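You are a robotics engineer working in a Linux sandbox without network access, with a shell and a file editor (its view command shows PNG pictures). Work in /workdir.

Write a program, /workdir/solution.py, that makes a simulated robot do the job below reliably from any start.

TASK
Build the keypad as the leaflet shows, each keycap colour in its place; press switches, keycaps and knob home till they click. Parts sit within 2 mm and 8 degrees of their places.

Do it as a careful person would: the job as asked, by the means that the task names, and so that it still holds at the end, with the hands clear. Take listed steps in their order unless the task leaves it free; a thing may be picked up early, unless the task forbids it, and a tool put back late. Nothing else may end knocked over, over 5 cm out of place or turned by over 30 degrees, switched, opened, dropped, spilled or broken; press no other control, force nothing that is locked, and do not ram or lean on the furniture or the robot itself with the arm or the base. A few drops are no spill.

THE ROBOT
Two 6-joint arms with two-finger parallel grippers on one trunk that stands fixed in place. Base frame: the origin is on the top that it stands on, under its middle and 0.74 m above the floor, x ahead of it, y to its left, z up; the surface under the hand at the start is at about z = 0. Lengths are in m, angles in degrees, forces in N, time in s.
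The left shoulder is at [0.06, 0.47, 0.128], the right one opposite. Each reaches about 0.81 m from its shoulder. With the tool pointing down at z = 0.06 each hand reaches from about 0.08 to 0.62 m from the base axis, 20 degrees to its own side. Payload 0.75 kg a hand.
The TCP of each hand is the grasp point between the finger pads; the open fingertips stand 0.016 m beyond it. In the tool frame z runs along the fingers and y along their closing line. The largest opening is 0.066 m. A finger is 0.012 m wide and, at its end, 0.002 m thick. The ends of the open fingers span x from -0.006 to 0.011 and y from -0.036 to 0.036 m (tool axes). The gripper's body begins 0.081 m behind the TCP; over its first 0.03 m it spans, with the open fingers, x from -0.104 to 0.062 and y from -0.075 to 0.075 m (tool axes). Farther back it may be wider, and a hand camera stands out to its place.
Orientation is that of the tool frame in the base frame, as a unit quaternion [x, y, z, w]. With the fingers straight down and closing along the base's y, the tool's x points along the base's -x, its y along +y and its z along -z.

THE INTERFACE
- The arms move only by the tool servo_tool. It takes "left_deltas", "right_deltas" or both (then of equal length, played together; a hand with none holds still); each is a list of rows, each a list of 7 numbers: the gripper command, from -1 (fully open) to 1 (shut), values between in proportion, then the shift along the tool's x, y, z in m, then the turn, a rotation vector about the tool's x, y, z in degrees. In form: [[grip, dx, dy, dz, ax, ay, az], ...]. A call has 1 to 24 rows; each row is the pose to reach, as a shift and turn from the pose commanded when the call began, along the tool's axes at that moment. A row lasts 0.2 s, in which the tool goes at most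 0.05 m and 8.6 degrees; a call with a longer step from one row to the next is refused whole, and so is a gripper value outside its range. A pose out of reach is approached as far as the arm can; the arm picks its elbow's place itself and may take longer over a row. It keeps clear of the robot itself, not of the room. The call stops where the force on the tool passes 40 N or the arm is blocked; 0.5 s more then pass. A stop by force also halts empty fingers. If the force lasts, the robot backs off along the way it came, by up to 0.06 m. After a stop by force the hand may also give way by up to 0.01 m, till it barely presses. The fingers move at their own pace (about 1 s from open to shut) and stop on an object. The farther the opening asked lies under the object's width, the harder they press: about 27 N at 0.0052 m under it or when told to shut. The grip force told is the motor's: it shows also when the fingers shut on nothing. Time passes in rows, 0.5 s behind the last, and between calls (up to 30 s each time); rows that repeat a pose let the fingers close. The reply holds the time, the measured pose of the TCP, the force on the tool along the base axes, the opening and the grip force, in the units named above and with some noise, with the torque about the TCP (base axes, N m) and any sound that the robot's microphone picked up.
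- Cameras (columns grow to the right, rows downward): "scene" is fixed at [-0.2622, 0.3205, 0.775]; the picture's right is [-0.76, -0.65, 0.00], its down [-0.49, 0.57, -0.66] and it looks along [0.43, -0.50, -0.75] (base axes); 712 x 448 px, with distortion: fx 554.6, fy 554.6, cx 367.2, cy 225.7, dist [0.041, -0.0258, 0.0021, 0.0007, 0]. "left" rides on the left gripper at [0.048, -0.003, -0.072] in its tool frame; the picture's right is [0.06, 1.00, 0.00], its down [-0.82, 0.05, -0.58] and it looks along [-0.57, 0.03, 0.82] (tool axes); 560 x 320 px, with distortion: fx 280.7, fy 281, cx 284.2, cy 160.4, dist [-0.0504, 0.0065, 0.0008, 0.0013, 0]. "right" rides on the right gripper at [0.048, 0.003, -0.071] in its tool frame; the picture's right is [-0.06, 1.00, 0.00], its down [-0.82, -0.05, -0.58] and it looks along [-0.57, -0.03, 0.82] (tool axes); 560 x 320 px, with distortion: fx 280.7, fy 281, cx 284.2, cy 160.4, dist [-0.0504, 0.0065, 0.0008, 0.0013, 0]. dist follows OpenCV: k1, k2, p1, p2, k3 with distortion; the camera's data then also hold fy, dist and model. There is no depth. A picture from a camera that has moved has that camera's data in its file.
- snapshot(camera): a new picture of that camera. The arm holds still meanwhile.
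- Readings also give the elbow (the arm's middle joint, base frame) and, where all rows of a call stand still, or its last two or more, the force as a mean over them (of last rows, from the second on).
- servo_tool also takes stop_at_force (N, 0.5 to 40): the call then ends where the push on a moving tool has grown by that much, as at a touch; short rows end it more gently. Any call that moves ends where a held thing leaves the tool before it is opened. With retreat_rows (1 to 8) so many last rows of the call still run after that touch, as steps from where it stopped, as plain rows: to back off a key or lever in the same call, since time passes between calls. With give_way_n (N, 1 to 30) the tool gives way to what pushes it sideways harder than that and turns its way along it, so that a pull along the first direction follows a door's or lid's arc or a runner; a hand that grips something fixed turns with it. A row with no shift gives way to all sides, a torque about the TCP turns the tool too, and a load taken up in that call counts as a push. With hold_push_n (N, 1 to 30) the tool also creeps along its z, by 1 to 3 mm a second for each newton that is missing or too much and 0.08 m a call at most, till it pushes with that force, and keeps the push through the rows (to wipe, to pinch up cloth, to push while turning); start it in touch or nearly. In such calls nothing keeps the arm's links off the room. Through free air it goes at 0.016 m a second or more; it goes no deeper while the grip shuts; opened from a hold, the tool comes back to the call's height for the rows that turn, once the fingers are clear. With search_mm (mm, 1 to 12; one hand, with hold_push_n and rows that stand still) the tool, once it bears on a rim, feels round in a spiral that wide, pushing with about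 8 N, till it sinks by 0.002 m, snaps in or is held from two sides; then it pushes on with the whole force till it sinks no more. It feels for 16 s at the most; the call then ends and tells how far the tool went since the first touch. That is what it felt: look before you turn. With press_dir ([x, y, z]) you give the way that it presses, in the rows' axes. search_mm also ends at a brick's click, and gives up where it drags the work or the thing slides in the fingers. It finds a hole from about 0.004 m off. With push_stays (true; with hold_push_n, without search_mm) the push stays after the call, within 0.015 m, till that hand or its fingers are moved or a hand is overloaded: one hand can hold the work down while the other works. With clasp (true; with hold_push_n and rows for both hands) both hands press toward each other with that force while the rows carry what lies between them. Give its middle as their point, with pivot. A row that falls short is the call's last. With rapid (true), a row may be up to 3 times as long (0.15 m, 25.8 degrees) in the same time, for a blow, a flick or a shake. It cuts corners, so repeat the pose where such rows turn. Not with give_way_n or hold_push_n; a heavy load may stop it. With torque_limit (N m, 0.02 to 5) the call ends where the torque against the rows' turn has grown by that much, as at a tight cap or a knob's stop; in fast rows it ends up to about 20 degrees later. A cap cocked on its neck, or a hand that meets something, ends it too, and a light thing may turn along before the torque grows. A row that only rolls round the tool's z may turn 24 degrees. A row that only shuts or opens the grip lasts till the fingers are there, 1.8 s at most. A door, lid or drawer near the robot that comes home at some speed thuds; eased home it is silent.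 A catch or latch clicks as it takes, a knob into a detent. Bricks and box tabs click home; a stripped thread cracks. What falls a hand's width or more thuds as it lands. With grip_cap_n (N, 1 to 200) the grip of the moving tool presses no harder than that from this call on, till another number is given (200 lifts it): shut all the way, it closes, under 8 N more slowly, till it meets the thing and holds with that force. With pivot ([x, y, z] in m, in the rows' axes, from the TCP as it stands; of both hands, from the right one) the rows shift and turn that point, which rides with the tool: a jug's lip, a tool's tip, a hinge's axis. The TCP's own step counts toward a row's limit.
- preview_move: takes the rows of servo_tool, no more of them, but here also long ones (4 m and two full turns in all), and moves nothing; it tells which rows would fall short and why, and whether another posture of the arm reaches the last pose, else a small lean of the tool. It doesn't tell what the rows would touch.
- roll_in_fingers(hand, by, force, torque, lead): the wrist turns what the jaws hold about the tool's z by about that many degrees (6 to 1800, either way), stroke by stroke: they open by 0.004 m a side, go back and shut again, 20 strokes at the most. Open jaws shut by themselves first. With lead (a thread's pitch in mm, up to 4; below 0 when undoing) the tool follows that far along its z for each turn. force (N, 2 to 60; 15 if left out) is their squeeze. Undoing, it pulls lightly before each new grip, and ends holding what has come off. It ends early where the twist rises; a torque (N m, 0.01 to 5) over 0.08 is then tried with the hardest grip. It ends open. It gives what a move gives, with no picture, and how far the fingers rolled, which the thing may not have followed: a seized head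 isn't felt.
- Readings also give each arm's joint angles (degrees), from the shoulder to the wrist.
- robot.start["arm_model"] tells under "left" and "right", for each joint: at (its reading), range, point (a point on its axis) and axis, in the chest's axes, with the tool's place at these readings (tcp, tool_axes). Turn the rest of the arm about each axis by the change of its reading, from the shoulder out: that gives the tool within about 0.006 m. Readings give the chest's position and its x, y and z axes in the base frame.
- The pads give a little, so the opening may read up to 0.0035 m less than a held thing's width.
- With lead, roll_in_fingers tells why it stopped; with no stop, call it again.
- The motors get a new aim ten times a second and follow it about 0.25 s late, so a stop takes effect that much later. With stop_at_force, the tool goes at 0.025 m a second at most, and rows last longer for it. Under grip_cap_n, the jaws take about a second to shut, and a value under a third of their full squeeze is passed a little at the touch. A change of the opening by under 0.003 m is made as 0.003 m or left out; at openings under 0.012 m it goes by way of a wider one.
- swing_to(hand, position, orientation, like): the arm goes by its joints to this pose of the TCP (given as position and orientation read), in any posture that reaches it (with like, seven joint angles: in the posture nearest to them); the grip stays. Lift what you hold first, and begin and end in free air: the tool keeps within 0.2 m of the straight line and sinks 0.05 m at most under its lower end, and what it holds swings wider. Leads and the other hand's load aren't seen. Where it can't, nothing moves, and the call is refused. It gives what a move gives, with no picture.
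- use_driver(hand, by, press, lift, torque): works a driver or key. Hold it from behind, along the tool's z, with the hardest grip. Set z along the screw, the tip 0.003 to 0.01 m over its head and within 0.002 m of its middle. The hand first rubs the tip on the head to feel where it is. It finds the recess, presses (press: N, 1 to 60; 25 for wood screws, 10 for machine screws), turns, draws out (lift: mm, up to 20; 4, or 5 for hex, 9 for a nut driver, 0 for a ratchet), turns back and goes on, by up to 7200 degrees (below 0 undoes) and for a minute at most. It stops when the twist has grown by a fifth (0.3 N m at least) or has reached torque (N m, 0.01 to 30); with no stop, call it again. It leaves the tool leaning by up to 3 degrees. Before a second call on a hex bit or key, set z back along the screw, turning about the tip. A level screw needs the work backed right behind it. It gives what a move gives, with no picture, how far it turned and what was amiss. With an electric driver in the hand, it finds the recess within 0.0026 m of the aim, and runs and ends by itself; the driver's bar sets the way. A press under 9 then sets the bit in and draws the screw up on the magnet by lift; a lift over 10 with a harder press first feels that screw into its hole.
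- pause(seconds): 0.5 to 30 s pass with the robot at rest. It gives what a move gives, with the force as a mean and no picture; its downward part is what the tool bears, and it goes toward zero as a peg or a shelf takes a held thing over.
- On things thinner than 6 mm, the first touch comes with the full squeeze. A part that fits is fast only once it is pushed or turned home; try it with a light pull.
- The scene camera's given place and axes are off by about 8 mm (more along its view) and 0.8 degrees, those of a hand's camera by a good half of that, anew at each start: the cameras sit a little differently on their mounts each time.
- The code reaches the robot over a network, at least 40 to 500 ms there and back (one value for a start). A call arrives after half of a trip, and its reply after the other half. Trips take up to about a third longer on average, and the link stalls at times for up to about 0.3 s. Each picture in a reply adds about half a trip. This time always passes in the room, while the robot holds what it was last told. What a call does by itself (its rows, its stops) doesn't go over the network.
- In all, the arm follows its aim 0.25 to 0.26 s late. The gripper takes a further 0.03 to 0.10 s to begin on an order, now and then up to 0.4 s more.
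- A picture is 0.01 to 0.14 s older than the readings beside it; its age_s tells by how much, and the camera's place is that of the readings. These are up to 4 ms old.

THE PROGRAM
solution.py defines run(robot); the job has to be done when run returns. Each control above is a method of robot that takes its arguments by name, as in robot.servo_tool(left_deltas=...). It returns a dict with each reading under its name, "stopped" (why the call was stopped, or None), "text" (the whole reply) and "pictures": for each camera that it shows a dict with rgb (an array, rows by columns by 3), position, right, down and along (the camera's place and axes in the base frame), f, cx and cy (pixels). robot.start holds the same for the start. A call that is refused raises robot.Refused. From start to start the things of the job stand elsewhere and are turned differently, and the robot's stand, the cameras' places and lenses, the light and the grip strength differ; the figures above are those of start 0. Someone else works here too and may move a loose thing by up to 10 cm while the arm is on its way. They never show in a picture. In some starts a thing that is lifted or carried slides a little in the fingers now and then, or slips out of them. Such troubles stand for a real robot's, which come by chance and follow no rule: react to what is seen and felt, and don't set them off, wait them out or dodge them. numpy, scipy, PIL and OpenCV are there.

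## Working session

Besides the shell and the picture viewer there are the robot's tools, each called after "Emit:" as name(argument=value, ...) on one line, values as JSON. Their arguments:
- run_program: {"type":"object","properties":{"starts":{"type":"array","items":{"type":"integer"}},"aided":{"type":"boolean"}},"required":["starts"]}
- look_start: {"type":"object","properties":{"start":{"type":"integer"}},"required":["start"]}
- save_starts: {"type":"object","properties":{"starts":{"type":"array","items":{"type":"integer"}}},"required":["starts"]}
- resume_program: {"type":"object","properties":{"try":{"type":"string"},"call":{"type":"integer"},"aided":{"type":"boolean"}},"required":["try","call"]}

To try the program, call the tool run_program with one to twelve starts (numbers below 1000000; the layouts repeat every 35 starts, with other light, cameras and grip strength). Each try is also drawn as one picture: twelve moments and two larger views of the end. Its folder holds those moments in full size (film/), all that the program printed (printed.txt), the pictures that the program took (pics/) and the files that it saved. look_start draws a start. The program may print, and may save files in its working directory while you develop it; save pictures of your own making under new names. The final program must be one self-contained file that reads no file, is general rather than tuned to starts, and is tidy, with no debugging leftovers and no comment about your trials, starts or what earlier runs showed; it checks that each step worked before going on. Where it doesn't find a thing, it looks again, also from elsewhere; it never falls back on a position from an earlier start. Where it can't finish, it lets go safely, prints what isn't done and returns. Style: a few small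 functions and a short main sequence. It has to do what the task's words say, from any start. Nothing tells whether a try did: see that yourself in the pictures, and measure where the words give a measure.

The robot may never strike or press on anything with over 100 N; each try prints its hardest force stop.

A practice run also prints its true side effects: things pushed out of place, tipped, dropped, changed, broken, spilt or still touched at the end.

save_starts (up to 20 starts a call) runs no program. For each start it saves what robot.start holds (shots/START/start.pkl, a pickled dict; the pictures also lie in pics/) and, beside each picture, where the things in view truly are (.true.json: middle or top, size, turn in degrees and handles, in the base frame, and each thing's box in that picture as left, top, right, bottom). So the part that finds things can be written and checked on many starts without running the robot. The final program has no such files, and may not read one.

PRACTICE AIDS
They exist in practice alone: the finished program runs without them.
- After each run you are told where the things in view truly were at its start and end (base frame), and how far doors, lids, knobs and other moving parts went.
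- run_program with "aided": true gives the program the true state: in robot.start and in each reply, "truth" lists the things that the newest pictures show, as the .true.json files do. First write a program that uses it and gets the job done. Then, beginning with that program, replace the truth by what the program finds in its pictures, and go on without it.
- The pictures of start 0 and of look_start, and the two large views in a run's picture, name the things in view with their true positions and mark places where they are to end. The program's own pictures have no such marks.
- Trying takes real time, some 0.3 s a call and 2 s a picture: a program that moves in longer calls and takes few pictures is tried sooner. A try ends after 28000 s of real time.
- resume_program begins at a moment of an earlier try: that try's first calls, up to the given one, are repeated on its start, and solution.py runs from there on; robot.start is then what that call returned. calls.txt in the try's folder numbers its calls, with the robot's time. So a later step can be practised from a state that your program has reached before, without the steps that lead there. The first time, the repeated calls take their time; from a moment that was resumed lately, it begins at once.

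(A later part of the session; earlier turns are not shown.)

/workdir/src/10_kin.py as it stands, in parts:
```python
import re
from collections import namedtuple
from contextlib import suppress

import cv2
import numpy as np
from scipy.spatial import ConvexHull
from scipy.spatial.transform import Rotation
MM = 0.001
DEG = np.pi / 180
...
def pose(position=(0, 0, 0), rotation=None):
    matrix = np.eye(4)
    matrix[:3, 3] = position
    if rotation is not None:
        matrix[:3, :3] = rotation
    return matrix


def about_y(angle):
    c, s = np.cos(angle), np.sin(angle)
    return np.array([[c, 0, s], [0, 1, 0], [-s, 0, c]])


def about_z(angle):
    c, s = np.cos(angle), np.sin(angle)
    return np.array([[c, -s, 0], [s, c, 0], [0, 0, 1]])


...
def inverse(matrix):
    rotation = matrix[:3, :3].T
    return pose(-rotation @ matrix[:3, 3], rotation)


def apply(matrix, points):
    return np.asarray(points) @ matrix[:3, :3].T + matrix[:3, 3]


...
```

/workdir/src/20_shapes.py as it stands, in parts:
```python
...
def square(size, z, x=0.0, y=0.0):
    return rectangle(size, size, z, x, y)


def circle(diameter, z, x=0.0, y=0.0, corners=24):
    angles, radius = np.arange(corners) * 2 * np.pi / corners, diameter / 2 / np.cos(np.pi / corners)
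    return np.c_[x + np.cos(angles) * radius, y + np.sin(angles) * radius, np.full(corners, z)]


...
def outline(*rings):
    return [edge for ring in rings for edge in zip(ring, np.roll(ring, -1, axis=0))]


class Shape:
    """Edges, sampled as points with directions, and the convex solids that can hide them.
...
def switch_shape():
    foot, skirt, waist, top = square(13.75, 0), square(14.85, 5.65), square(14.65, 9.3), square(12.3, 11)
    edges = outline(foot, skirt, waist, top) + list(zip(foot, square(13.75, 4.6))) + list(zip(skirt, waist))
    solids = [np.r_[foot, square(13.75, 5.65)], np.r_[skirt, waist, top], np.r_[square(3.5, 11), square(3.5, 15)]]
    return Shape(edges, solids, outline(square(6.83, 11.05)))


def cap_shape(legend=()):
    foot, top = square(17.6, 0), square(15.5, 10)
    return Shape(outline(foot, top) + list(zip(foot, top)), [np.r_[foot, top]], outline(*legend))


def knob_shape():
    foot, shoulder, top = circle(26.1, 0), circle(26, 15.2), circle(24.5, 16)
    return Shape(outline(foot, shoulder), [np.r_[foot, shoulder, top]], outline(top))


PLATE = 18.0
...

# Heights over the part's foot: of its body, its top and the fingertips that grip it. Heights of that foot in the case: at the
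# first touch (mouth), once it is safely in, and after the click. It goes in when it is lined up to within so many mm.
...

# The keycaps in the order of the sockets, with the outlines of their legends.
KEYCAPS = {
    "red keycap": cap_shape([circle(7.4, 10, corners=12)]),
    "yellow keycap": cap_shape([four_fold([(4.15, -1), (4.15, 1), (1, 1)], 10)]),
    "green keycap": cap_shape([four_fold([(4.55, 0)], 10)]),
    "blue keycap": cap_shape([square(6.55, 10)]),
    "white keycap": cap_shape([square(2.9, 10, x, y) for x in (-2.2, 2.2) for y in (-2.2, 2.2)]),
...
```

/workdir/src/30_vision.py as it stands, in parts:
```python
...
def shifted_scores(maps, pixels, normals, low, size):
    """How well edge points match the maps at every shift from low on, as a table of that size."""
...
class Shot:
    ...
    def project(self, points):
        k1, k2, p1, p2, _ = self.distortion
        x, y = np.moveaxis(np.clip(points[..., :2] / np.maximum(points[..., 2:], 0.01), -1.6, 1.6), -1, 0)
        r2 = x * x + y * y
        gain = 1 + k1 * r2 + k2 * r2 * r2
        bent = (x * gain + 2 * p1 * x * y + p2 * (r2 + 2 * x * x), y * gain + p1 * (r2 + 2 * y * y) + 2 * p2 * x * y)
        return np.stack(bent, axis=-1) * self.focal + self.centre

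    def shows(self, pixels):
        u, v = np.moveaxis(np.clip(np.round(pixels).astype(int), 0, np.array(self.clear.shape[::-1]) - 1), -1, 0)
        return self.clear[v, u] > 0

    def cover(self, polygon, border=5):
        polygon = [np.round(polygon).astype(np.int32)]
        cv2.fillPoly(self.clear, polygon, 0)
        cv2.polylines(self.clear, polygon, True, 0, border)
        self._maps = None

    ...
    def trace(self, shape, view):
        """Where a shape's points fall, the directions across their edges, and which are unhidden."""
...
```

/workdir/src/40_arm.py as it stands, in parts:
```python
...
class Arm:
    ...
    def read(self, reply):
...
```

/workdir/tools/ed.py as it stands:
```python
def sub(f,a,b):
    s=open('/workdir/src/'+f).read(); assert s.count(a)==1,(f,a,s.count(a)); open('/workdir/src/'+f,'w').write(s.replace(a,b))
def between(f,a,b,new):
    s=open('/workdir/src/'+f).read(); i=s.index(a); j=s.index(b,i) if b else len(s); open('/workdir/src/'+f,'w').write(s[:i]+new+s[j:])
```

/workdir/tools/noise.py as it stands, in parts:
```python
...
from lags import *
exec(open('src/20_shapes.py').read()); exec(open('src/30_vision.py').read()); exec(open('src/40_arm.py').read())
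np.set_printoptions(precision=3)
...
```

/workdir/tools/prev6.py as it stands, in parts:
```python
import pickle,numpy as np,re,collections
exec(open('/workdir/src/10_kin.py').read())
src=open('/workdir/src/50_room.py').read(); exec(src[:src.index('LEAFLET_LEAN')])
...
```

```bash
cd /workdir && cat src/70_job.py
```

```text
# ---------------------------------------------------------------- planning

# A grip is an arm and its tool's pose in the frame of the part.
Grip = namedtuple("Grip", "arm tool")
Choice = namedtuple("Choice", "cost turn skew")
Plan = namedtuple("Plan", "part grip take rest seat")
ROOMY, SNUG = 11, 5.5
TILTS = np.array([0, -8, 8, -15, 15, -22, 22, -29, 29, -35, 36, 43]) * DEG
SKEWS = np.array([-34, -25, -13, 13, 25, 34]) * DEG
RESTS = sorted(((x, y) for x in np.arange(0.19, 0.4, 0.04) for y in np.arange(-0.3, 0.11, 0.04)),
               key=lambda xy: np.hypot(xy[0] - 0.28, xy[1] + 0.12))


def grasp(kind, tilt):
    return tips_at((0, 0, (kind.grip + max(0, 5.5 * abs(np.sin(tilt)) - 1.5)) * MM), 0.0, tilt)


def tilt_of(tool):
    return np.arctan2(tool[0, 2], -tool[2, 2])


def opening(kind, play, skew=0.0):
    return (kind.width * (np.cos(skew) + abs(np.sin(skew))) + play) * MM


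class Planner:
    def __init__(self, bench):
        self.bench, self.room = bench, bench.room
        self.failures = []

    def choose(self, grip, kind, place, but=None, skews=(0.0,), play=ROOMY, force=0):
        """The easiest turn about the vertical for holding a part at a place; a skew takes it across its corners."""
        boxes, tilt = [box for box in self.bench.boxes(but) if distance_between(box[0], place) < 0.22], tilt_of(grip.tool)

        def pose_for(turn, skew):
            return grip.arm, place @ flat(0, 0, turn + skew) @ grip.tool, opening(kind, play, skew)

        choices = sorted(Choice(self.room.strain(*pose_for(turn, skew), boxes) + 2 * tilt ** 2 + max(0, tilt) + 3 * skew ** 2, turn, skew)
                         for turn in np.arange(kind.turns) * 2 * np.pi / kind.turns for skew in skews)
        possible = (choice for choice in choices[:5] if choice.cost < np.inf and self.room.allows(*pose_for(*choice[1:]), force))
        return next(possible, Choice(np.inf, 0.0, 0.0))

    def choose_seat(self, grip, kind, xy):
        """Likewise for a socket; where nothing else will do, the fingers go into the gap between two seated parts."""
        place = self.bench.case.place() @ in_case(xy, min(kind.home + 3, kind.entered))
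        extra = 1.5 * sum(arm is grip.arm and abs(tilt_of(tool) - tilt_of(grip.tool)) < 5 * DEG for arm, tool in self.failures)
        choice = self.choose(grip, kind, place, play=SNUG, force=20)
        if choice.cost == np.inf:
            choice, extra = self.choose(grip, kind, place, play=1.5, force=20), extra + 2
        return choice._replace(cost=choice.cost + extra)

    def takes(self, parts, grips, skews):
        """Ways to get one of these parts into a hand, by their grips: cost, part and choice."""
        ways = [[(self.choose(grip, part.kind, part.place(), part, skews), part) for part in parts] for grip in grips]
        return [min(((choice.cost + 0.3 / part.trust + 0.4 * (grip.arm is not self.bench.arm), part, choice) for choice, part in way),
                    key=lambda take: take[0]) for grip, way in zip(grips, ways)]

    def rests(self, kind):
        """Free places on the table."""
        for x, y in RESTS:
            if all(np.max(np.abs(apply(inverse(place), (x, y, 0))) - size) > 0.028 for place, size in self.bench.boxes()):
                yield from (flat(x, y, yaw * DEG) for yaw in (0, 45)[:1 + (kind is not KNOB)])

    def rest_for(self, part):
        """The first free place on which the held part can be put down."""
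        grip = Grip(part.holder, inverse(part.place()))
        for rest in self.rests(part.kind):
            if self.choose(grip, part.kind, rest).cost < np.inf:
                return rest
        raise Stuck("there is no room for the " + part.name)

    def plan(self, parts, xy, straight=True):
        """Which part to take and how, and where to rest it for another grip if it can't go straight in."""
        kind, held = parts[0].kind, self.bench.held()
        grips = [Grip(arm, grasp(kind, tilt)) for arm in self.bench.arms for tilt in TILTS]
        if held:
            takes = [(np.inf, None, None)] * len(grips) + [(0.0, held, None)]
            grips.append(Grip(held.holder, inverse(held.place())))
        else:
            takes = self.takes(parts, grips, (0.0,))
            if min(take[0] for take in takes) == np.inf and kind is not KNOB:
                takes, straight = self.takes(parts, grips, SKEWS), False
        taking = np.array([take[0] for take in takes])
        if taking.min() == np.inf:
            raise Lost(parts[0])
        seats = [self.choose_seat(grip, kind, xy) for grip in grips]
        seating = np.array([seat.cost for seat in seats])
        costs, best_rest, least = taking + (seating if straight else np.inf), None, taking.min() + seating.min()
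        for rest in self.rests(kind):
            if costs.min() <= least + 2.5:
                break
            resting = np.array([self.choose(grip, kind, rest).cost for grip in grips])
            by_rest = taking + resting + (resting + seating)[:2 * len(TILTS)].min() + 1.5
            least += 0.1
            if by_rest.min() < costs.min():
                costs, best_rest = by_rest, rest
        if costs.min() == np.inf:
            raise Stuck("the place of the " + parts[0].name + " is out of reach")
        grip, (_, part, choice) = grips[costs.argmin()], takes[costs.argmin()]
        note("PLAN", part.name, grip.arm.side, tilt_of(grip.tool) / DEG, costs.min(), best_rest, choice and choice.skew / DEG)
        return Plan(part, grip, choice, best_rest, seats[costs.argmin()])


# ---------------------------------------------------------------- the job

HOVER = 47 * MM
MISHAPS = (Blocked, Slipped, Lost, Stuck)


class Job:
    def __init__(self, robot):
        self.bench = Bench(robot)
        self.room, self.case, self.planner = self.bench.room, self.bench.case, Planner(self.bench)
        self.last_seen = np.array([0.25, -0.15])

    def line_up(self, arm, goal, within, weights=(1, 1, 0)):
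        """Comes down to goal(0) until the fingertips land that near to it; gives how much too high they are."""
        lead = np.zeros(3)
        for attempt in range(6):
            if not (arm.move(pose(lead) @ goal(5.5 * MM), 0.004) and arm.move(pose(lead) @ goal(0), 0.0015)):
                raise Blocked()
            miss = apply(arm.tool(), TIPS) - apply(goal(0), TIPS)
            note("line", miss / MM)
            if np.linalg.norm(miss * weights) < within * (1 + 0.15 * attempt):
                break
            lead -= 0.2 * miss * weights
        return miss[2]

    def pick(self, part, grip, choice):
        bench, arm, width = self.bench, grip.arm, opening(part.kind, ROOMY, choice.skew)

        def goal(height):
            return raised(part.place() @ flat(0, 0, choice.turn + choice.skew) @ grip.tool, height + 0.6 * MM)

        bench.use(arm)
        arm.set_opening(width + 0.008)
        self.room.travel(arm, lifted(goal(0), 0.05))
        if part.recognised(bench.look()):
            arm.set_opening(width)
            arm.move(goal(0.02))
        elif part.recognised(bench.look_from_above(part.place()[:2, 3], 0.15, 24 * DEG, heading(arm.tool()) + 2)):
            arm.set_opening(width)
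            self.room.travel(arm, goal(0.02))
        else:
            raise Lost(part)
        part.recognised(bench.look())
        self.line_up(arm, goal, 1.5 * MM, (1, 1, 1))
        arm.shut(GENTLE)
        note("grasp", inverse(goal(-0.6 * MM)) @ arm.tool(), arm.width * 1000)
        self.take_up(part, grip, choice.skew)
        arm.move(raised(arm.tool(), 0.02))
        self.bench.look()

    def take_up(self, part, grip, skew=0.0):
        """From now on the part rides with the fingers, which have shut on it and turned it square to themselves."""
        hold = inverse(grip.tool)
        hold[[0, 2], 3] = (inverse(grip.arm.tool()) @ part.place())[[0, 2], 3]
        part.put(hold @ flat(0, 0, -skew / 2), part.TAKEN + spread(2, 0, 0, 17) * abs(skew) / SKEWS[-1], grip.arm)

    def let_go(self, part, place, play):
        arm = part.holder
        arm.relax()
        arm.open_to(opening(part.kind, play))
        part.put(place, spread(2, 0.2, 0.1, 4))
        arm.move(raised(arm.tool(), 0.028))

    def put_down(self, part, rest):
        arm = part.holder
        place = rest @ flat(0, 0, self.planner.choose(Grip(arm, inverse(part.place())), part.kind, rest).turn)
        self.room.travel(arm, raised(place @ inverse(part.place()), 0.03))
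        self.bench.look()
        arm.move(raised(place @ inverse(part.place()), 0.006))
        arm.lower((arm.tool() @ part.place())[2, 3])
        note("rest", arm.tool() @ part.place(), arm.force)
        self.let_go(part, levelled(arm.tool() @ part.place()), ROOMY)

    def insert(self, part, socket):
        """Sets the held part into its socket and presses it as far as the grip allows; tells whether it went in."""
        arm, kind, clicks, aim = part.holder, part.kind, part.holder.clicks, np.zeros(2)

        def goal(height):
            return socket(kind.mouth + 2.5) @ pose((*aim, height)) @ inverse(part.place())

        def foot():
            """In mm, how far off the middle and how high the part's foot is, and whether it is seen to stand upright."""
            self.bench.look_at_case()
            place = inverse(socket(0)) @ arm.tool() @ part.place()
            return place[:2, 3] / MM, place[2, 3] / MM, part.hold_known and place[2, 2] > np.cos(7 * DEG)

        self.room.travel(arm, goal(HOVER - (kind.mouth + 2.5) * MM))
        foot()
        arm.squeeze = FIRM
        for _ in range(5):
            if self.room.margin(arm, goal(0), arm.width, berth=0) < -0.004:
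                break
            arm.move(goal(5.5 * MM), 0.006)
            foot()
            arm.lower(self.line_up(arm, goal, kind.within * MM) + (kind.mouth + 2.5 - kind.entered) * MM)
            miss, depth, upright = foot()
            note("down", np.r_[miss, depth], arm.force, arm.clicks - clicks, upright)
            if arm.clicks == clicks and upright and (depth < kind.entered or np.hypot(*miss) < kind.within + 0.3):
                arm.press()
                miss, depth, upright = foot()
                note("pressed", arm.clicks - clicks, np.r_[miss, depth], upright)
            if arm.clicks > clicks or upright and (depth < kind.entered + 0.2 or kind is CAP and np.hypot(*miss) < 0.6):
                return True
            arm.relax()
            aim = 0.5 * aim - 0.35 * np.clip(miss, -1, 1) * MM
        arm.move(lifted(arm.tool(), CRUISE))
        return False

    def tap(self, part, grip, socket):
        """Presses a part home with the tips of the shut fingers."""
        arm, clicks, tilt = grip.arm, grip.arm.clicks, tilt_of(grip.tool)

        def goal(height):
            above = socket(part.kind.home + part.kind.top + 3.5) @ tips_at((0, 0, height), 0.0, tilt)
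            return above @ pose((-np.sign(tilt + 0.1) * 2.5 * MM, 0, 0))

        self.bench.look_at_case()
        arm.open_to(0)
        arm.lower(self.line_up(arm, goal, 1 * MM) + 2.5 * MM)
        if arm.clicks == clicks:
            arm.press()
        note("tapped", arm.clicks - clicks, inverse(goal(-2.5 * MM)) @ arm.tool())
        arm.relax()
        arm.move(raised(arm.tool(), 0.02))
        arm.open_to(opening(part.kind, SNUG))

    def comes_away(self, part, grip, socket):
        """Tries a part with a light pull: the fingers slide off one that is fast, and lift one that is not."""
        arm = grip.arm
        part.put(socket(part.kind.home + 0.5), spread(1, 1.5, 2, 3))
        if not part.observe(self.bench.look_at_case(), 0.55):
            raise Lost(part)
        self.line_up(arm, lambda height: raised(socket(part.kind.home + 1) @ grip.tool, height), 1.2 * MM, (1, 1, 1))
        arm.shut(LIGHT)
        gripped = arm.width
        self.take_up(part, grip)
        with suppress(Slipped):
            arm.move(raised(arm.tool(), 0.02), 0.002)
        note("pulled", gripped * 1000, arm.width * 1000, arm.upset)
        if gripped < (part.kind.width - 4) * MM:
            raise Lost(part)
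        return not arm.upset and arm.width > gripped - 2 * MM

    def seat(self, part, xy, turn):
        """Puts the held part in and sees to it that it has clicked home; tells whether that worked."""
        arm, clicks = part.holder, part.holder.clicks

        def socket(height):
            return self.case.place() @ in_case(xy, height, turn)

        if not self.insert(part, socket):
            return False
        grip = Grip(arm, grasp(part.kind, tilt_of(inverse(socket(0)) @ arm.tool())))
        self.let_go(part, socket(part.kind.home), SNUG)
        if arm.clicks == clicks:
            self.tap(part, grip, socket)
        if arm.clicks == clicks:
            if self.comes_away(part, grip, socket):
                return False
            arm.open_to(opening(part.kind, SNUG))
        self.bench.add_seated(part, xy)
        note("SEATED", part.name, arm.clicks - clicks)
        return True

    def attempt(self, name, xy, straight):
        """Finds and takes a part, then seats it or rests it for another grip; tells whether it is seated."""
        bench = self.bench
        bench.arm.squeeze = GENTLE
        bench.search(lambda: bench.case_known, self.case.place()[:2, 3], "the keypad case")
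        bench.search(lambda: bench.candidates(name), self.last_seen, "the " + name)
        if not bench.held() and bench.arm.width > 0.04:
            bench.arm.open_to(0.03)
        plan = self.planner.plan(bench.candidates(name), xy, straight)
        if not plan.part.holder:
            self.last_seen = plan.part.place()[:2, 3]
            self.pick(plan.part, plan.grip, plan.take)
        if plan.rest is not None:
            self.put_down(plan.part, plan.rest)
            return False
        self.planner.failures.append(plan.grip)
        return self.seat(plan.part, xy, plan.seat.turn)

    def fit_part(self, name, xy):
        """One step of the leaflet, begun anew wherever something is not as expected."""
        bench, straight = self.bench, True
        self.planner.failures.clear()
        for _ in range(14):
            try:
                if self.attempt(name, xy, straight):
                    return
                straight = not bench.held()
            except Lost as lost:
                note("LOST", getattr(lost.thing, "name", "case"))
                bench.forget(lost.thing)
                straight = True
            except Slipped:
                note("SLIPPED", bench.held() and bench.held().name, bench.arm.tool())
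                self.last_seen, straight = bench.arm.tool()[:2, 3], True
                if bench.held():
                    bench.forget(bench.held())
            except Blocked:
                note("BLOCKED")
        raise Stuck("the " + name + " would not go in")

    def withdraw(self):
        """Puts down whatever is still in the hand, and takes the hand clear of the bench."""
        part = self.bench.held()
        if part:
            with suppress(*MISHAPS):
                self.put_down(part, self.planner.rest_for(part))
        with suppress(*MISHAPS):
            self.bench.park(self.bench.arm)


def run(robot):
    job, done = Job(robot), 0
    try:
        job.bench.survey()
        for name, xy in STEPS:
            job.fit_part(name, xy)
            done += 1
    except (*MISHAPS, robot.Refused) as reason:
        print("Stopped:", repr(reason), "- not done:", ", ".join(name for name, _ in STEPS[done:]))
    job.withdraw()
```

```bash
cd /workdir && cat /tmp/find3.py; echo ------; cat /tmp/t7.py; echo -----; cat tools/fl.py; echo -----; cat tools/drop.py; echo ----; cat tools/dev.py tools/common.py tools/skip.py
```

```text
import os
HC=float(os.environ.get("HC",4.8)); HK=float(os.environ.get("HK",7.6)); MW=int(os.environ.get("MW",2))
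PAINTS = {"red": (0.33, -0.02, -0.55), "yellow": (0.11, -0.26, -0.1), "green": (-0.18, -0.18, -0.5), "blue": (-0.08, 0.18, -0.35),
          "purple": (0.11, 0.18, -0.4), "white": (0.01, -0.02, 0.15), "black": (0.0, -0.01, -1.3), "brass": (0.1, -0.18, 0.0)}

def cap_shape(legend=()):
    foot, top = square(17.6, 0), square(15.5, 10)
    return Shape(outline(foot, top) + list(zip(foot, top)), [np.r_[foot, top]], outline(square(HC, 0), *legend))
def knob_shape():
    foot, shoulder, top = circle(26.1, 0), circle(26, 15.2), circle(24.5, 16)
    return Shape(outline(foot, shoulder, circle(HK, 0, corners=16)), [np.r_[foot, shoulder, top]], outline(top))
KC = {
    "red keycap": cap_shape([circle(7.4, 10, corners=12)]),
    "yellow keycap": cap_shape([four_fold([(4.15, -1), (4.15, 1), (1, 1)], 10)]),
    "green keycap": cap_shape([four_fold([(4.55, 0)], 10)]),
    "blue keycap": cap_shape([square(6.55, 10)]),
    "white keycap": cap_shape([square(2.9, 10, x, y) for x in (-2.2, 2.2) for y in (-2.2, 2.2)]),
    "purple keycap": cap_shape([four_fold([(5.4, 0), (1.27, 1.27)], 10)]),
}
MODELS = {n: (CAP, s, [n.split()[0]]) for n, s in KC.items()}
MODELS['switch'] = (SWITCH, SWITCH.shape, ['black', 'white', 'red']); MODELS['knob'] = (KNOB, knob_shape(), ['brass'])


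def likeness(shot, paints, span):
    """For each paint, how much likelier it is that a pixel shows it than the broad background, from -1 to 1."""
    level = np.median(shot.image.sum(axis=2)[shot.clear > 0]) + 20
    def tones(image):
        red, green, blue = np.moveaxis(np.float32(image), 2, 0)
        total = red + green + blue + 20
        return np.dstack([(red - green) / total, (blue - green) / total, np.log(total / level)])
    cell, clear = np.array([0.012, 0.012, 0.15]), shot.clear > 0
    own, broad = tones(cv2.GaussianBlur(shot.image, (0, 0), 0.6)), tones(cv2.medianBlur(np.uint8(shot.image), int(span) * 2 + 1))
    counts = gaussian_filter(np.histogramdd((broad[clear] / cell + 32).clip(0, 63), [np.arange(65)] * 3)[0], 1) / clear.sum()
    usual = np.log(counts[tuple((own / cell + 32).clip(0, 63).astype(int).transpose(2, 0, 1))] / cell.prod() + 1)
    maps = []
    for paint in map(PAINTS.get, paints):
        scatter = np.r_[0.025 + 0.15 * np.abs(paint[:2]), 0.45]
        maps.append(-0.5 * np.sum(((own - paint) / scatter) ** 2, axis=2) - np.log(15.7 * scatter.prod()) - usual)
    return np.float32(np.dstack(maps).clip(-2, 2) * clear[..., None] / 2)

def painted(shot, shape, view, corner, size):
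    layers = np.zeros((size, size), np.uint8)
    solids = sorted(enumerate(apply(view, solid * MM) for solid in shape.solids), key=lambda item: -np.linalg.norm(item[1].mean(axis=0)))
    for number, solid in solids:
        cv2.fillConvexPoly(layers, cv2.convexHull(np.int32((shot.project(solid) - corner) * 16)), number + 1, shift=4)
    layers[(layers == 0) & (cv2.dilate(layers, np.ones((size // 5 | 1,) * 2)) > 0)] = len(solids) + 1
    return np.float32(layers[..., None] == np.arange(len(solids) + 1) + 1)

def stances(kind):
    return [about_z(yaw * DEG) @ about_y(pitch * DEG)
            for pitch in {id(SWITCH): (0, 40, 78, 90, 99, 127, 139), id(CAP): (0, 30, 65, 97, 150, 180), id(KNOB): (0, 30, 60, 90, 120, 150, 180)}[id(kind)]
            for yaw in range(0, 360 if pitch % 180 else 360 // kind.turns, 10)]

def ray_point(shot, pixel, height):
    camera = shot.camera()
    plain = cv2.undistortPoints((np.reshape(pixel, (-1, 1, 2)) - shot.centre) / shot.focal, np.eye(3), np.array(shot.distortion))[:, 0]
    rays = np.c_[plain, np.ones(len(plain))] @ camera[:3, :3].T
    return np.squeeze(camera[:3, 3] + rays * ((height - camera[2, 3]) / np.minimum(rays[:, 2], -0.1))[:, None])

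def judge(shot, name, point, reach_mm=9):
    """For each stance of a part whose middle is near a point: its score (colour, edges) and pixel."""
    kind, shape, paints = MODELS[name]
    back = inverse(shot.camera()); seen_at = apply(back, point)
    span = kind.width * MM * shot.focal[0] / seen_at[2]
    size, reach = int(2.2 * span), int(span * reach_mm / kind.width)
    centre = shot.project(seen_at); corner = np.round(centre).astype(int) - size // 2
    gains = likeness(shot, paints, span)
    window = cv2.warpAffine(np.dstack([gains, -RW * gains.max(axis=2).clip(0)]), np.float32([[1, 0, reach - corner[0]], [0, 1, reach - corner[1]]]), (size + 2 * reach,) * 2)
    out = []
    for rotation in stances(kind):
        view = back @ pose(point, rotation) @ pose((0, 0, -kind.body / 2 * MM))
        pixels, normals, seen = shot.trace(shape, view)
        colour = cv2.matchTemplate(window, painted(shot, shape, view, corner, size), cv2.TM_CCORR) / span ** 2
        counted = np.repeat(np.arange(len(seen)), seen * (1 + MW * (np.hypot(*shape.points[:, :2].T) < 6 * MM)))
        edges = shifted_scores(shot.maps(), pixels[counted], normals[counted], -reach, (2 * reach + 1,) * 2) / (seen.sum() + 10)
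        total = colour + W * edges; v, u = np.unravel_index(total.argmax(), total.shape)
        out.append((total[v, u], colour[v, u], edges[v, u], *(centre + (u, v) - reach)))
    return np.array(out)
W = 4; RW=float(os.environ.get("RW",1))

def seeds(shot, name, case):
    kind, shape, paints = MODELS[name]
    span = kind.width * MM * shot.focal[0] / shot.camera()[2, 3]
    gains = likeness(shot, paints, span).clip(0)
    blobs = sum(np.sqrt(np.maximum(cv2.GaussianBlur(layer, (0, 0), span / 3) - cv2.GaussianBlur(layer, (0, 0), span), 0)) for layer in np.moveaxis(gains, 2, 0))
    for v, u in sorted(np.argwhere((blobs > 0.25) & (blobs == cv2.dilate(blobs, np.ones((int(span),) * 2)))), key=lambda peak: -blobs[tuple(peak)]):
        point = ray_point(shot, (u, v), (PLATE + 7) * MM)
        if np.any(np.abs(apply(inverse(case), point)[:2]) > (0.066, 0.039)):
            point = ray_point(shot, (u, v), 7 * MM)
        if np.linalg.norm(point - shot.camera()[:3, 3]) < 0.3:
            yield point, blobs[v, u]

def identify(shots, name, point):
    kind, shape, _ = MODELS[name]; Rs = np.array(stances(kind)); middle = np.array([0, 0, kind.body / 2])
    heights = point[2] - 7 * MM - (Rs[:, 2] @ (np.vstack(shape.solids) - middle).T).min(axis=1) * MM
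    J = [judge(shot, name, point) for shot in shots]
    points = np.array([ray_point(shot, j[:, 3:], heights) for shot, j in zip(shots, J)])
    scatter = np.linalg.norm(points - points.mean(axis=0), axis=2).mean(axis=0) / MM
    total = np.mean([j[:, 0] for j in J], axis=0) - 0.3 * np.maximum(scatter - 1, 0); b = total.argmax()
    P = pose(points[:, b].mean(axis=0), Rs[b]) @ pose(-middle * MM)
    fits = [Fit(s, shape, inverse(s.camera()) @ P, np.diag(spread(1.5, 1.5, 5, 5) ** 2), np.zeros(6)) for s in shots]
    share = [f.matched / max(1, (lambda p, n, seen: (seen & s.shows(p)).sum())(*s.trace(shape, f.view))) for f, s in zip(fits, shots)]
    return total[b], P, np.mean([j[b, 1:3] for j in J], axis=0), scatter[b], np.mean(share)
------
exec(open('/workdir/tools/fl.py').read())
O=sum((pickle.load(open(f,'rb')) for f in glob.glob('/tmp/pairs_*.pkl')),[])
for nm in ('switch','knob','white','red','yellow','green','blue','purple'):
    o=[x for x in O if x[0].startswith(nm)]; f=lambda x:'%.1f(c%.1f s%.2f %d/%d)'%(x[4],x[5][0],x[7],x[3],x[2])
    print(nm,'TRUE',sum(x[0]==x[1] for x in o),*[f(x) for x in sorted(o,key=lambda x:x[4]) if x[0]==x[1]][:12]); print('    false',sum(x[0]!=x[1] for x in o),*[x[1][:3]+f(x) for x in sorted(o,key=lambda x:-x[4]) if x[0]!=x[1]][:7])
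F=sorted([x for x in O if x[0]!=x[1]],key=lambda x:-x[4])[:12]+sorted([x for x in O if x[0]==x[1]],key=lambda x:x[4])[:12]
mont([x[-1] for x in F],'/workdir/out/m.png',12,1.8,['%s %.1f'%(x[0][:3],x[4]) for x in F])
-----
import glob,pickle,sys,time
sys.path.insert(0,'/workdir/tools')
from mont import mont
exec(''.join(open(f).read() for f in sorted(glob.glob('/workdir/src/*.py'))))
np.set_printoptions(precision=2,suppress=True,linewidth=200)
def note(*a): pass
def mk(r):
    s=Shot.__new__(Shot); s.image=cv2.imdecode(r['image'],1).astype(np.float32); s.clear=r['clear'].copy() if r['clear'].size>100000 else cv2.imdecode(r['clear'],0); s.focal=r['focal']; s.centre=r['centre']; s.distortion=r['dist']; s._maps=None; s.camera=lambda: r['camera']; return s
def records(pat='031*'):
    return [dict(r,run=f.split('/')[-2]) for f in sorted(glob.glob(f'/workdir/runs/{pat}/fallen.pkl')) for r in pickle.load(open(f,'rb'))]
def crop(s,xyz,half=45):
    c=s.project(apply(inverse(s.camera()),xyz)).astype(int); im=np.pad(s.image,((300,300),(300,300),(0,0)))
    c=c.clip(-200,700)+300; return im[c[1]-half:c[1]+half,c[0]-half:c[0]+half,::-1].astype(np.uint8).copy()
-----
def run(robot):
    job = Job(robot); b = job.bench; b.survey(); rng = np.random.default_rng(int(abs(robot.start['left_position'][0]) * 1e4))
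    for name, xy in STEPS[:2] + STEPS[6:7]: job.fit_part(name, xy)
    for part in list(b.parts):
        try:
            b.arm.squeeze = GENTLE
            grips = [Grip(b.arms[0], grasp(part.kind, t)) for t in TILTS]
            takes = job.planner.takes([part], grips, (0.0,)); i = int(np.argmin([t[0] for t in takes]))
            if takes[i][0] == np.inf: continue
            job.pick(part, grips[i], takes[i][2]); arm = b.arm
            for k in range(200):
                over = rng.random() < .3
                xy = b.case.place()[:2, 3] + rng.normal(0, .02, 2) if over else np.array([rng.uniform(.18, .38), rng.uniform(-.35, .05)])
                a = rng.uniform(0, 6.28); d = np.array([np.cos(a), np.sin(a), 0]) * .05; yaw, tilt = rng.uniform(0, 6.28), rng.uniform(-35, 43) * DEG
                A, B = (tips_at(np.r_[xy, .06] + s * d, yaw, tilt) for s in (-1.5, .5))
                if min(job.room.margin(arm, t, .04) for t in (A, B)) > .005: break
            job.room.travel(arm, A)
            rows = arm.rows(arm.commands([arm.joints_for(B)], .03)[0])
            for r in rows[1:]: r[0] = 0.0
            arm.read(robot.servo_tool(right_deltas=rows, grip_cap_n=200)); arm.command = arm.q; arm.upset = True; arm.grip = 0.
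            note('DROP', part.name, xy * 1000)
            b.parts.remove(part)
        except (Lost, Blocked, Slipped) as e:
            note('FAIL', part.name, repr(e))
            if part in b.parts: b.parts.remove(part)
            b.arm.open_to(.04)
    b.arm.open_to(OPENING); truth = {}; out = []
    def keep(shot, what):
        for t in robot.last.get('truth', []): truth[(t['name'], *np.round(t['centre'][:2], 2))] = t
        out.append(dict(n=robot.n, what=what, image=cv2.imencode('.png', shot.image.astype(np.uint8))[1], clear=shot.clear, focal=shot.focal, centre=shot.centre, dist=shot.distortion, camera=shot.camera(), truth=robot.last.get('truth'), case=b.case.place(), seated=[(p.name, xy) for p, xy in b.seated], leaflets=b.room.leaflets))
    for spot in SPOTS: keep(b.look_from_above(spot, 0.2), None)
    for key, t in list(truth.items()):
        if t['name'].endswith(('switch', 'keycap', 'knob')) and -.55 < t['centre'][1] < .25 and t['centre'][2] > 0:
            keep(b.look_from_above(np.array(t['centre'][:2]), 0.15), t)
            keep(b.look_from_above(np.array(t['centre'][:2]), 0.15, 24 * DEG, heading(b.arm.tool()) + 2), t)
    pickle.dump(out, open('fallen.pkl', 'wb'))
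----


# ================================================================ development harness
import pickle, time
np.set_printoptions(suppress=True, linewidth=200, precision=2)
class Logged:
    def __init__(s, robot):
        s._r = robot; s.start = robot.start; s.Refused = robot.Refused; s.log = [('start', {}, robot.start)]; s.truth = {}; s.now = 0; s.n = 0
    def __getattr__(s, name):
        def call(**k):
            try: r = getattr(s._r, name)(**k)
            except s.Refused as e:
                s.log.append((name, k, ('refused', str(e)))); raise
            s.n += 1; s.now = r.get('time_s', s.now)
            c = dict(r); c['pictures'] = {n: dict(p, rgb=cv2.imencode('.png', p['rgb'])[1]) for n, p in r.get('pictures', {}).items()}
            s.log.append((name, k, c)); s.last = r
            return r
        return call
    def dump(s): pickle.dump(s.log, open('log.pkl', 'wb'))
def extra(reply):
    skip = ('time_s', 'left_', 'right_', 'chest', 'left joints', 'right joints', 'hardest press', 'stops so far')
    return ' | '.join(l for l in reply['text'].split('\n') if l and not l.startswith(skip))
def show(m): return '%s rpy %s' % ((m[:3, 3] * 1e3).round(2), Rotation.from_matrix(m[:3, :3]).as_euler('xyz', degrees=True).round(2))
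def overlay(shot, items, name=None, s=2):
    im = cv2.resize(shot.image[:, :, ::-1].astype(np.uint8), None, fx=s, fy=s, interpolation=cv2.INTER_CUBIC)
    for c in cv2.findContours(cv2.resize(shot.clear, None, fx=s, fy=s, interpolation=cv2.INTER_NEAREST), cv2.RETR_LIST, cv2.CHAIN_APPROX_NONE)[0]: cv2.polylines(im, [c], True, (255, 0, 255), 1)
    for shape, view in items:
        p, n, seen = shot.trace(shape, view); seen &= shot.shows(p)
        for u in p[seen]: cv2.circle(im, tuple(np.round(((u + .5) * s - .5) * 16).astype(int).tolist()), 12, (0, 255, 0), -1, cv2.LINE_AA, 4)
    if name: cv2.imwrite(name, im)
    return im
ROBOT = None
def note(*items):
    def f(a):
        if isinstance(a, np.ndarray) and a.shape == (4, 4): return show(a)
        if isinstance(a, (float, np.floating)): return '%.2f' % a
        return str(a)
    print('%4d %6.1f' % (ROBOT.n, ROBOT.now), *map(f, items))
_run = run
def run(robot):
    global ROBOT
    ROBOT = robot = Logged(robot)
    try: _run(robot)
    finally: robot.dump(); print('.' * 2600)
def run(robot):
    job, missing = Job(robot), []
    job.bench.survey()
    for name, xy in STEPS:
        if xy in missing: continue
        try: job.fit_part(name, xy)
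        except Stuck as reason:
            note("STUCK", reason); missing.append(xy)
            if job.bench.held(): job.withdraw()
    job.withdraw()
```

```bash
cd /workdir && cp -r src /tmp/src_before_fallen && cat > src/57_fallen.py <<'EOF'


# ---------------------------------------------------------------- finding a part that has fallen

# Paints as tones: red and blue less green, over the sum of all three, and the log of that sum over the picture's median.
PAINTS = {"red": (0.33, -0.02, -0.55), "yellow": (0.11, -0.26, -0.1), "green": (-0.18, -0.18, -0.5), "blue": (-0.08, 0.18, -0.35),
          "purple": (0.11, 0.18, -0.4), "white": (0.01, -0.02, 0.15), "black": (0.0, -0.01, -1.3), "brass": (0.1, -0.18, 0.0)}


def tones(image, level):
    red, green, blue = np.moveaxis(np.float32(image), 2, 0)
    total = red + green + blue + 20
    return np.dstack([(red - green) / total, (blue - green) / total, np.log(total / level)])


def likeness(shot, paints, span):
    """For each paint, from -1 to 1: how much likelier a pixel shows it than something much wider than span pixels."""
    cell, clear = np.array([0.012, 0.012, 0.15]), shot.clear > 0
    level = np.median(shot.image.sum(axis=2)[clear]) + 20
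    own = tones(cv2.GaussianBlur(shot.image, (0, 0), 0.6), level)
    broad = tones(cv2.medianBlur(np.uint8(shot.image), int(span) * 2 + 1), level)
    shares = gaussian_filter(np.histogramdd((broad[clear] / cell + 32).clip(0, 63), [np.arange(65)] * 3)[0], 1) / clear.sum()
    usual = np.log(shares[tuple((own / cell + 32).clip(0, 63).astype(int).transpose(2, 0, 1))] / cell.prod() + 1)
    maps = []
    for paint in paints:
        scatter = np.r_[0.025 + 0.15 * np.abs(paint[:2]), 0.45]
        maps.append(-0.5 * np.sum(((own - paint) / scatter) ** 2, axis=2) - np.log(15.7 * scatter.prod()) - usual)
    return np.float32(np.dstack(maps).clip(-2, 2) * clear[..., None] / 2)


def silhouettes(shot, shape, view, corner, size):
    """A square of the picture, with a layer for each solid of a shape and one for a ring around them."""
    layers = np.zeros((size, size), np.uint8)
    solids = [apply(view, solid * MM) for solid in shape.solids]
    for number in np.argsort([-np.linalg.norm(solid.mean(axis=0)) for solid in solids]).tolist():
        cv2.fillConvexPoly(layers, cv2.convexHull(np.int32((shot.project(solids[number]) - corner) * 16)), number + 1, shift=4)
    layers[(layers == 0) & (cv2.dilate(layers, np.ones((size // 5 | 1,) * 2)) > 0)] = len(solids) + 1
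    return np.float32(layers[..., None] == np.arange(len(solids) + 1) + 1)


def ground_under(points, case):
    """The height of the table or, over the case, of its plate."""
    return PLATE * MM * np.all(np.abs(apply(inverse(case), points)[..., :2]) < (0.066, 0.039), axis=-1)


class Stances:
    """The ways in which a part can come to rest, and how well they match the paints and edges in pictures."""

    def __init__(self, name, case):
        self.kind, self.case = {"switch": SWITCH, "knob": KNOB}.get(name, CAP), case
        self.shape, self.middle = KEYCAPS.get(name, self.kind.shape), np.array([0, 0, self.kind.body / 2])
        self.paints = [PAINTS[paint] for paint in {"switch": ("black", "white", "red"), "knob": ("brass",)}.get(name, name.split()[:1])]
        self.rotations = np.array([about_z(yaw * DEG) @ about_y(lean * DEG) for lean in self.kind.leans
                                   for yaw in range(0, 360 if lean % 180 else 360 // self.kind.turns, 10)])

    def blobs(self, shot):
        """The points at which a picture shows patches of the part's paints, the clearest first."""
        span = self.kind.width * MM * shot.focal[0] / shot.camera()[2, 3]
        patches = sum(np.sqrt((cv2.GaussianBlur(layer, (0, 0), span / 3) - cv2.GaussianBlur(layer, (0, 0), span)).clip(0))
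                      for layer in np.moveaxis(likeness(shot, self.paints, span).clip(0), 2, 0))
        peaks = (patches > 0.25) & (patches == cv2.dilate(patches, np.ones((int(span),) * 2)))
        for v, u in sorted(np.argwhere(peaks), key=lambda peak: -patches[tuple(peak)]):
            point = shot.points_at((u, v), ground_under(shot.points_at((u, v), (PLATE + 7) * MM), self.case) + 7 * MM)[0]
            if np.linalg.norm(point - shot.camera()[:3, 3]) < 0.3:
                yield point

    def match(self, shot, point, reach=9):
        """For each stance, with its middle within so many mm of a point: the best score, and the middle's pixel."""
        back = inverse(shot.camera())
        centre, scale = shot.project(apply(back, point)), MM * shot.focal[0] / max(apply(back, point)[2], 0.08)
        span, reach = self.kind.width * scale, int(reach * scale)
        size, corner = int(2.2 * span), np.round(centre - int(1.1 * span))
        gains = likeness(shot, self.paints, span)
        window = cv2.warpAffine(np.dstack([gains, -gains.max(axis=2).clip(0)]), np.c_[np.eye(2), reach - corner], (size + 2 * reach,) * 2)
        repeats, found = np.where(np.hypot(*self.shape.points[:, :2].T) < 6 * MM, 3, 1), []
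        for rotation in self.rotations:
            view = back @ pose(point, rotation) @ pose(-self.middle * MM)
            pixels, normals, seen = shot.trace(self.shape, view)
            counted = np.repeat(np.arange(len(seen)), seen * repeats)
            edges = shifted_scores(shot.maps(), pixels[counted], normals[counted], -reach, (2 * reach + 1,) * 2) / (seen.sum() + 10)
            scores = 4 * edges + cv2.matchTemplate(window, silhouettes(shot, self.shape, view, corner, size), cv2.TM_CCORR) / span ** 2
            found.append((scores.max(), *centre - reach + np.unravel_index(scores.argmax(), scores.shape)[::-1]))
        return np.array(found)

    def best(self, shots, point):
        """The stance and place that several pictures agree on best: score, the point under the middle, and rotation."""
        matches, choices = np.array([self.match(shot, point, 12) for shot in shots]), []
        heights = -(self.rotations[:, 2] @ (np.vstack(self.shape.solids) - self.middle).T).min(axis=1) * MM
        for ground in np.arange(0, 34, 3) * MM:
            points = np.array([shot.points_at(match[:, 1:], ground + heights) for shot, match in zip(shots, matches)])
            middles = points.mean(axis=0)
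            scatter = np.linalg.norm(points - middles, axis=2).mean(axis=0) / MM
            propped = (ground - ground_under(middles, self.case)) / MM
            scores = matches[..., 0].mean(axis=0) - 0.3 * (scatter - 1).clip(0) - np.maximum(0.03 * propped, -0.1 * propped)
            choices.append((scores.max(), np.r_[middles[scores.argmax(), :2], ground], self.rotations[scores.argmax()]))
        return max(choices, key=lambda choice: choice[0])
EOF
python - <<'EOF'
exec(open('tools/ed.py').read())
sub('src/10_kin.py','import re\nfrom collections import namedtuple\nfrom contextlib import suppress\n','import re\nfrom collections import namedtuple\nfrom contextlib import suppress\nfrom copy import copy\n')
sub('src/10_kin.py','from scipy.spatial import ConvexHull','from scipy.ndimage import gaussian_filter\nfrom scipy.spatial import ConvexHull')
f='src/20_shapes.py'
sub(f,'return Shape(outline(foot, top) + list(zip(foot, top)), [np.r_[foot, top]], outline(*legend))','return Shape(outline(foot, top, square(4.8, 0)) + list(zip(foot, top)), [np.r_[foot, top]], outline(*legend))')
sub(f,'return Shape(outline(foot, shoulder), [np','return Shape(outline(foot, shoulder, circle(7.6, 0, corners=16)), [np')
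between(f,'# Heights over the part','# The keycaps in the order','''# body, top, grip: heights over the part's foot, the last one of the fingertips that hold it.
# mouth, entered, home: heights of that foot in the case at the first touch, once it is safely in, and after the click.
# within: how well it must be lined up. turns: in how many ways it fits. leans: the angles at which it can lie.
Kind = namedtuple("Kind", "shape width body top grip mouth entered home within turns leans")
SWITCH = Kind(switch_shape(), width=15.6, body=11, top=15, grip=7.5, mouth=PLATE, entered=15.8, home=13.2,
              within=0.55, turns=4, leans=(0, 40, 78, 90, 99, 127, 139))
CAP = Kind(cap_shape(), width=17.6, body=10, top=10, grip=3, mouth=28.2, entered=26.6, home=25,
           within=0.8, turns=4, leans=(0, 30, 65, 97, 150, 180))
KNOB = Kind(knob_shape(), width=26.1, body=16, top=16, grip=6, mouth=32, entered=27.5, home=21,
            within=0.7, turns=24, leans=(0, 30, 60, 90, 120, 150, 180))

''')
f='src/30_vision.py'
sub(f,'''    def shows(self, pixels):''','''    def points_at(self, pixels, heights):
        """Where the rays of pixels come down to these heights."""
        plain = (np.reshape(pixels, (-1, 1, 2)) - self.centre) / self.focal
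        plain = cv2.undistortPoints(plain, np.eye(3), np.array(self.distortion))[:, 0]
        camera = self.camera()
        rays = np.c_[plain, np.ones(len(plain))] @ camera[:3, :3].T
        return camera[:3, 3] + rays * ((heights - camera[2, 3]) / np.minimum(rays[:, 2], -0.1))[:, None]

    def shows(self, pixels):''')
sub(f,'''        polygon = [np.round(polygon).astype(np.int32)]
''','''        self.clear, polygon = self.clear.copy(), [np.round(polygon).astype(np.int32)]
''')
EOF
cat tools/ed.py; grep -n "Kind(" src/20_shapes.py; sed -n '/^# The keycaps/,+2p' src/20_shapes.py
```

```text
def sub(f,a,b):
    s=open('/workdir/src/'+f).read(); assert s.count(a)==1,(f,a,s.count(a)); open('/workdir/src/'+f,'w').write(s.replace(a,b))
def between(f,a,b,new):
    s=open('/workdir/src/'+f).read(); i=s.index(a); j=s.index(b,i) if b else len(s); open('/workdir/src/'+f,'w').write(s[:i]+new+s[j:])
82:SWITCH = Kind(switch_shape(), 15.6, body=11, top=15, grip=7.5, mouth=PLATE, entered=15.8, home=13.2, within=0.55, turns=4)
83:CAP = Kind(cap_shape(), 17.6, body=10, top=10, grip=3, mouth=28.2, entered=26.6, home=25, within=0.8, turns=4)
84:KNOB = Kind(knob_shape(), 26.1, body=16, top=16, grip=6, mouth=32, entered=27.5, home=21, within=0.7, turns=24)
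# The keycaps in the order of the sockets, with the outlines of their legends.
KEYCAPS = {
    "red keycap": cap_shape([circle(7.4, 10, corners=12)]),Traceback (most recent call last):
  File "<stdin>", line 2, in <module>
  File "<string>", line 2, in sub
FileNotFoundError: [Errno 2] No such file or directory: '/workdir/src/src/10_kin.py'
```

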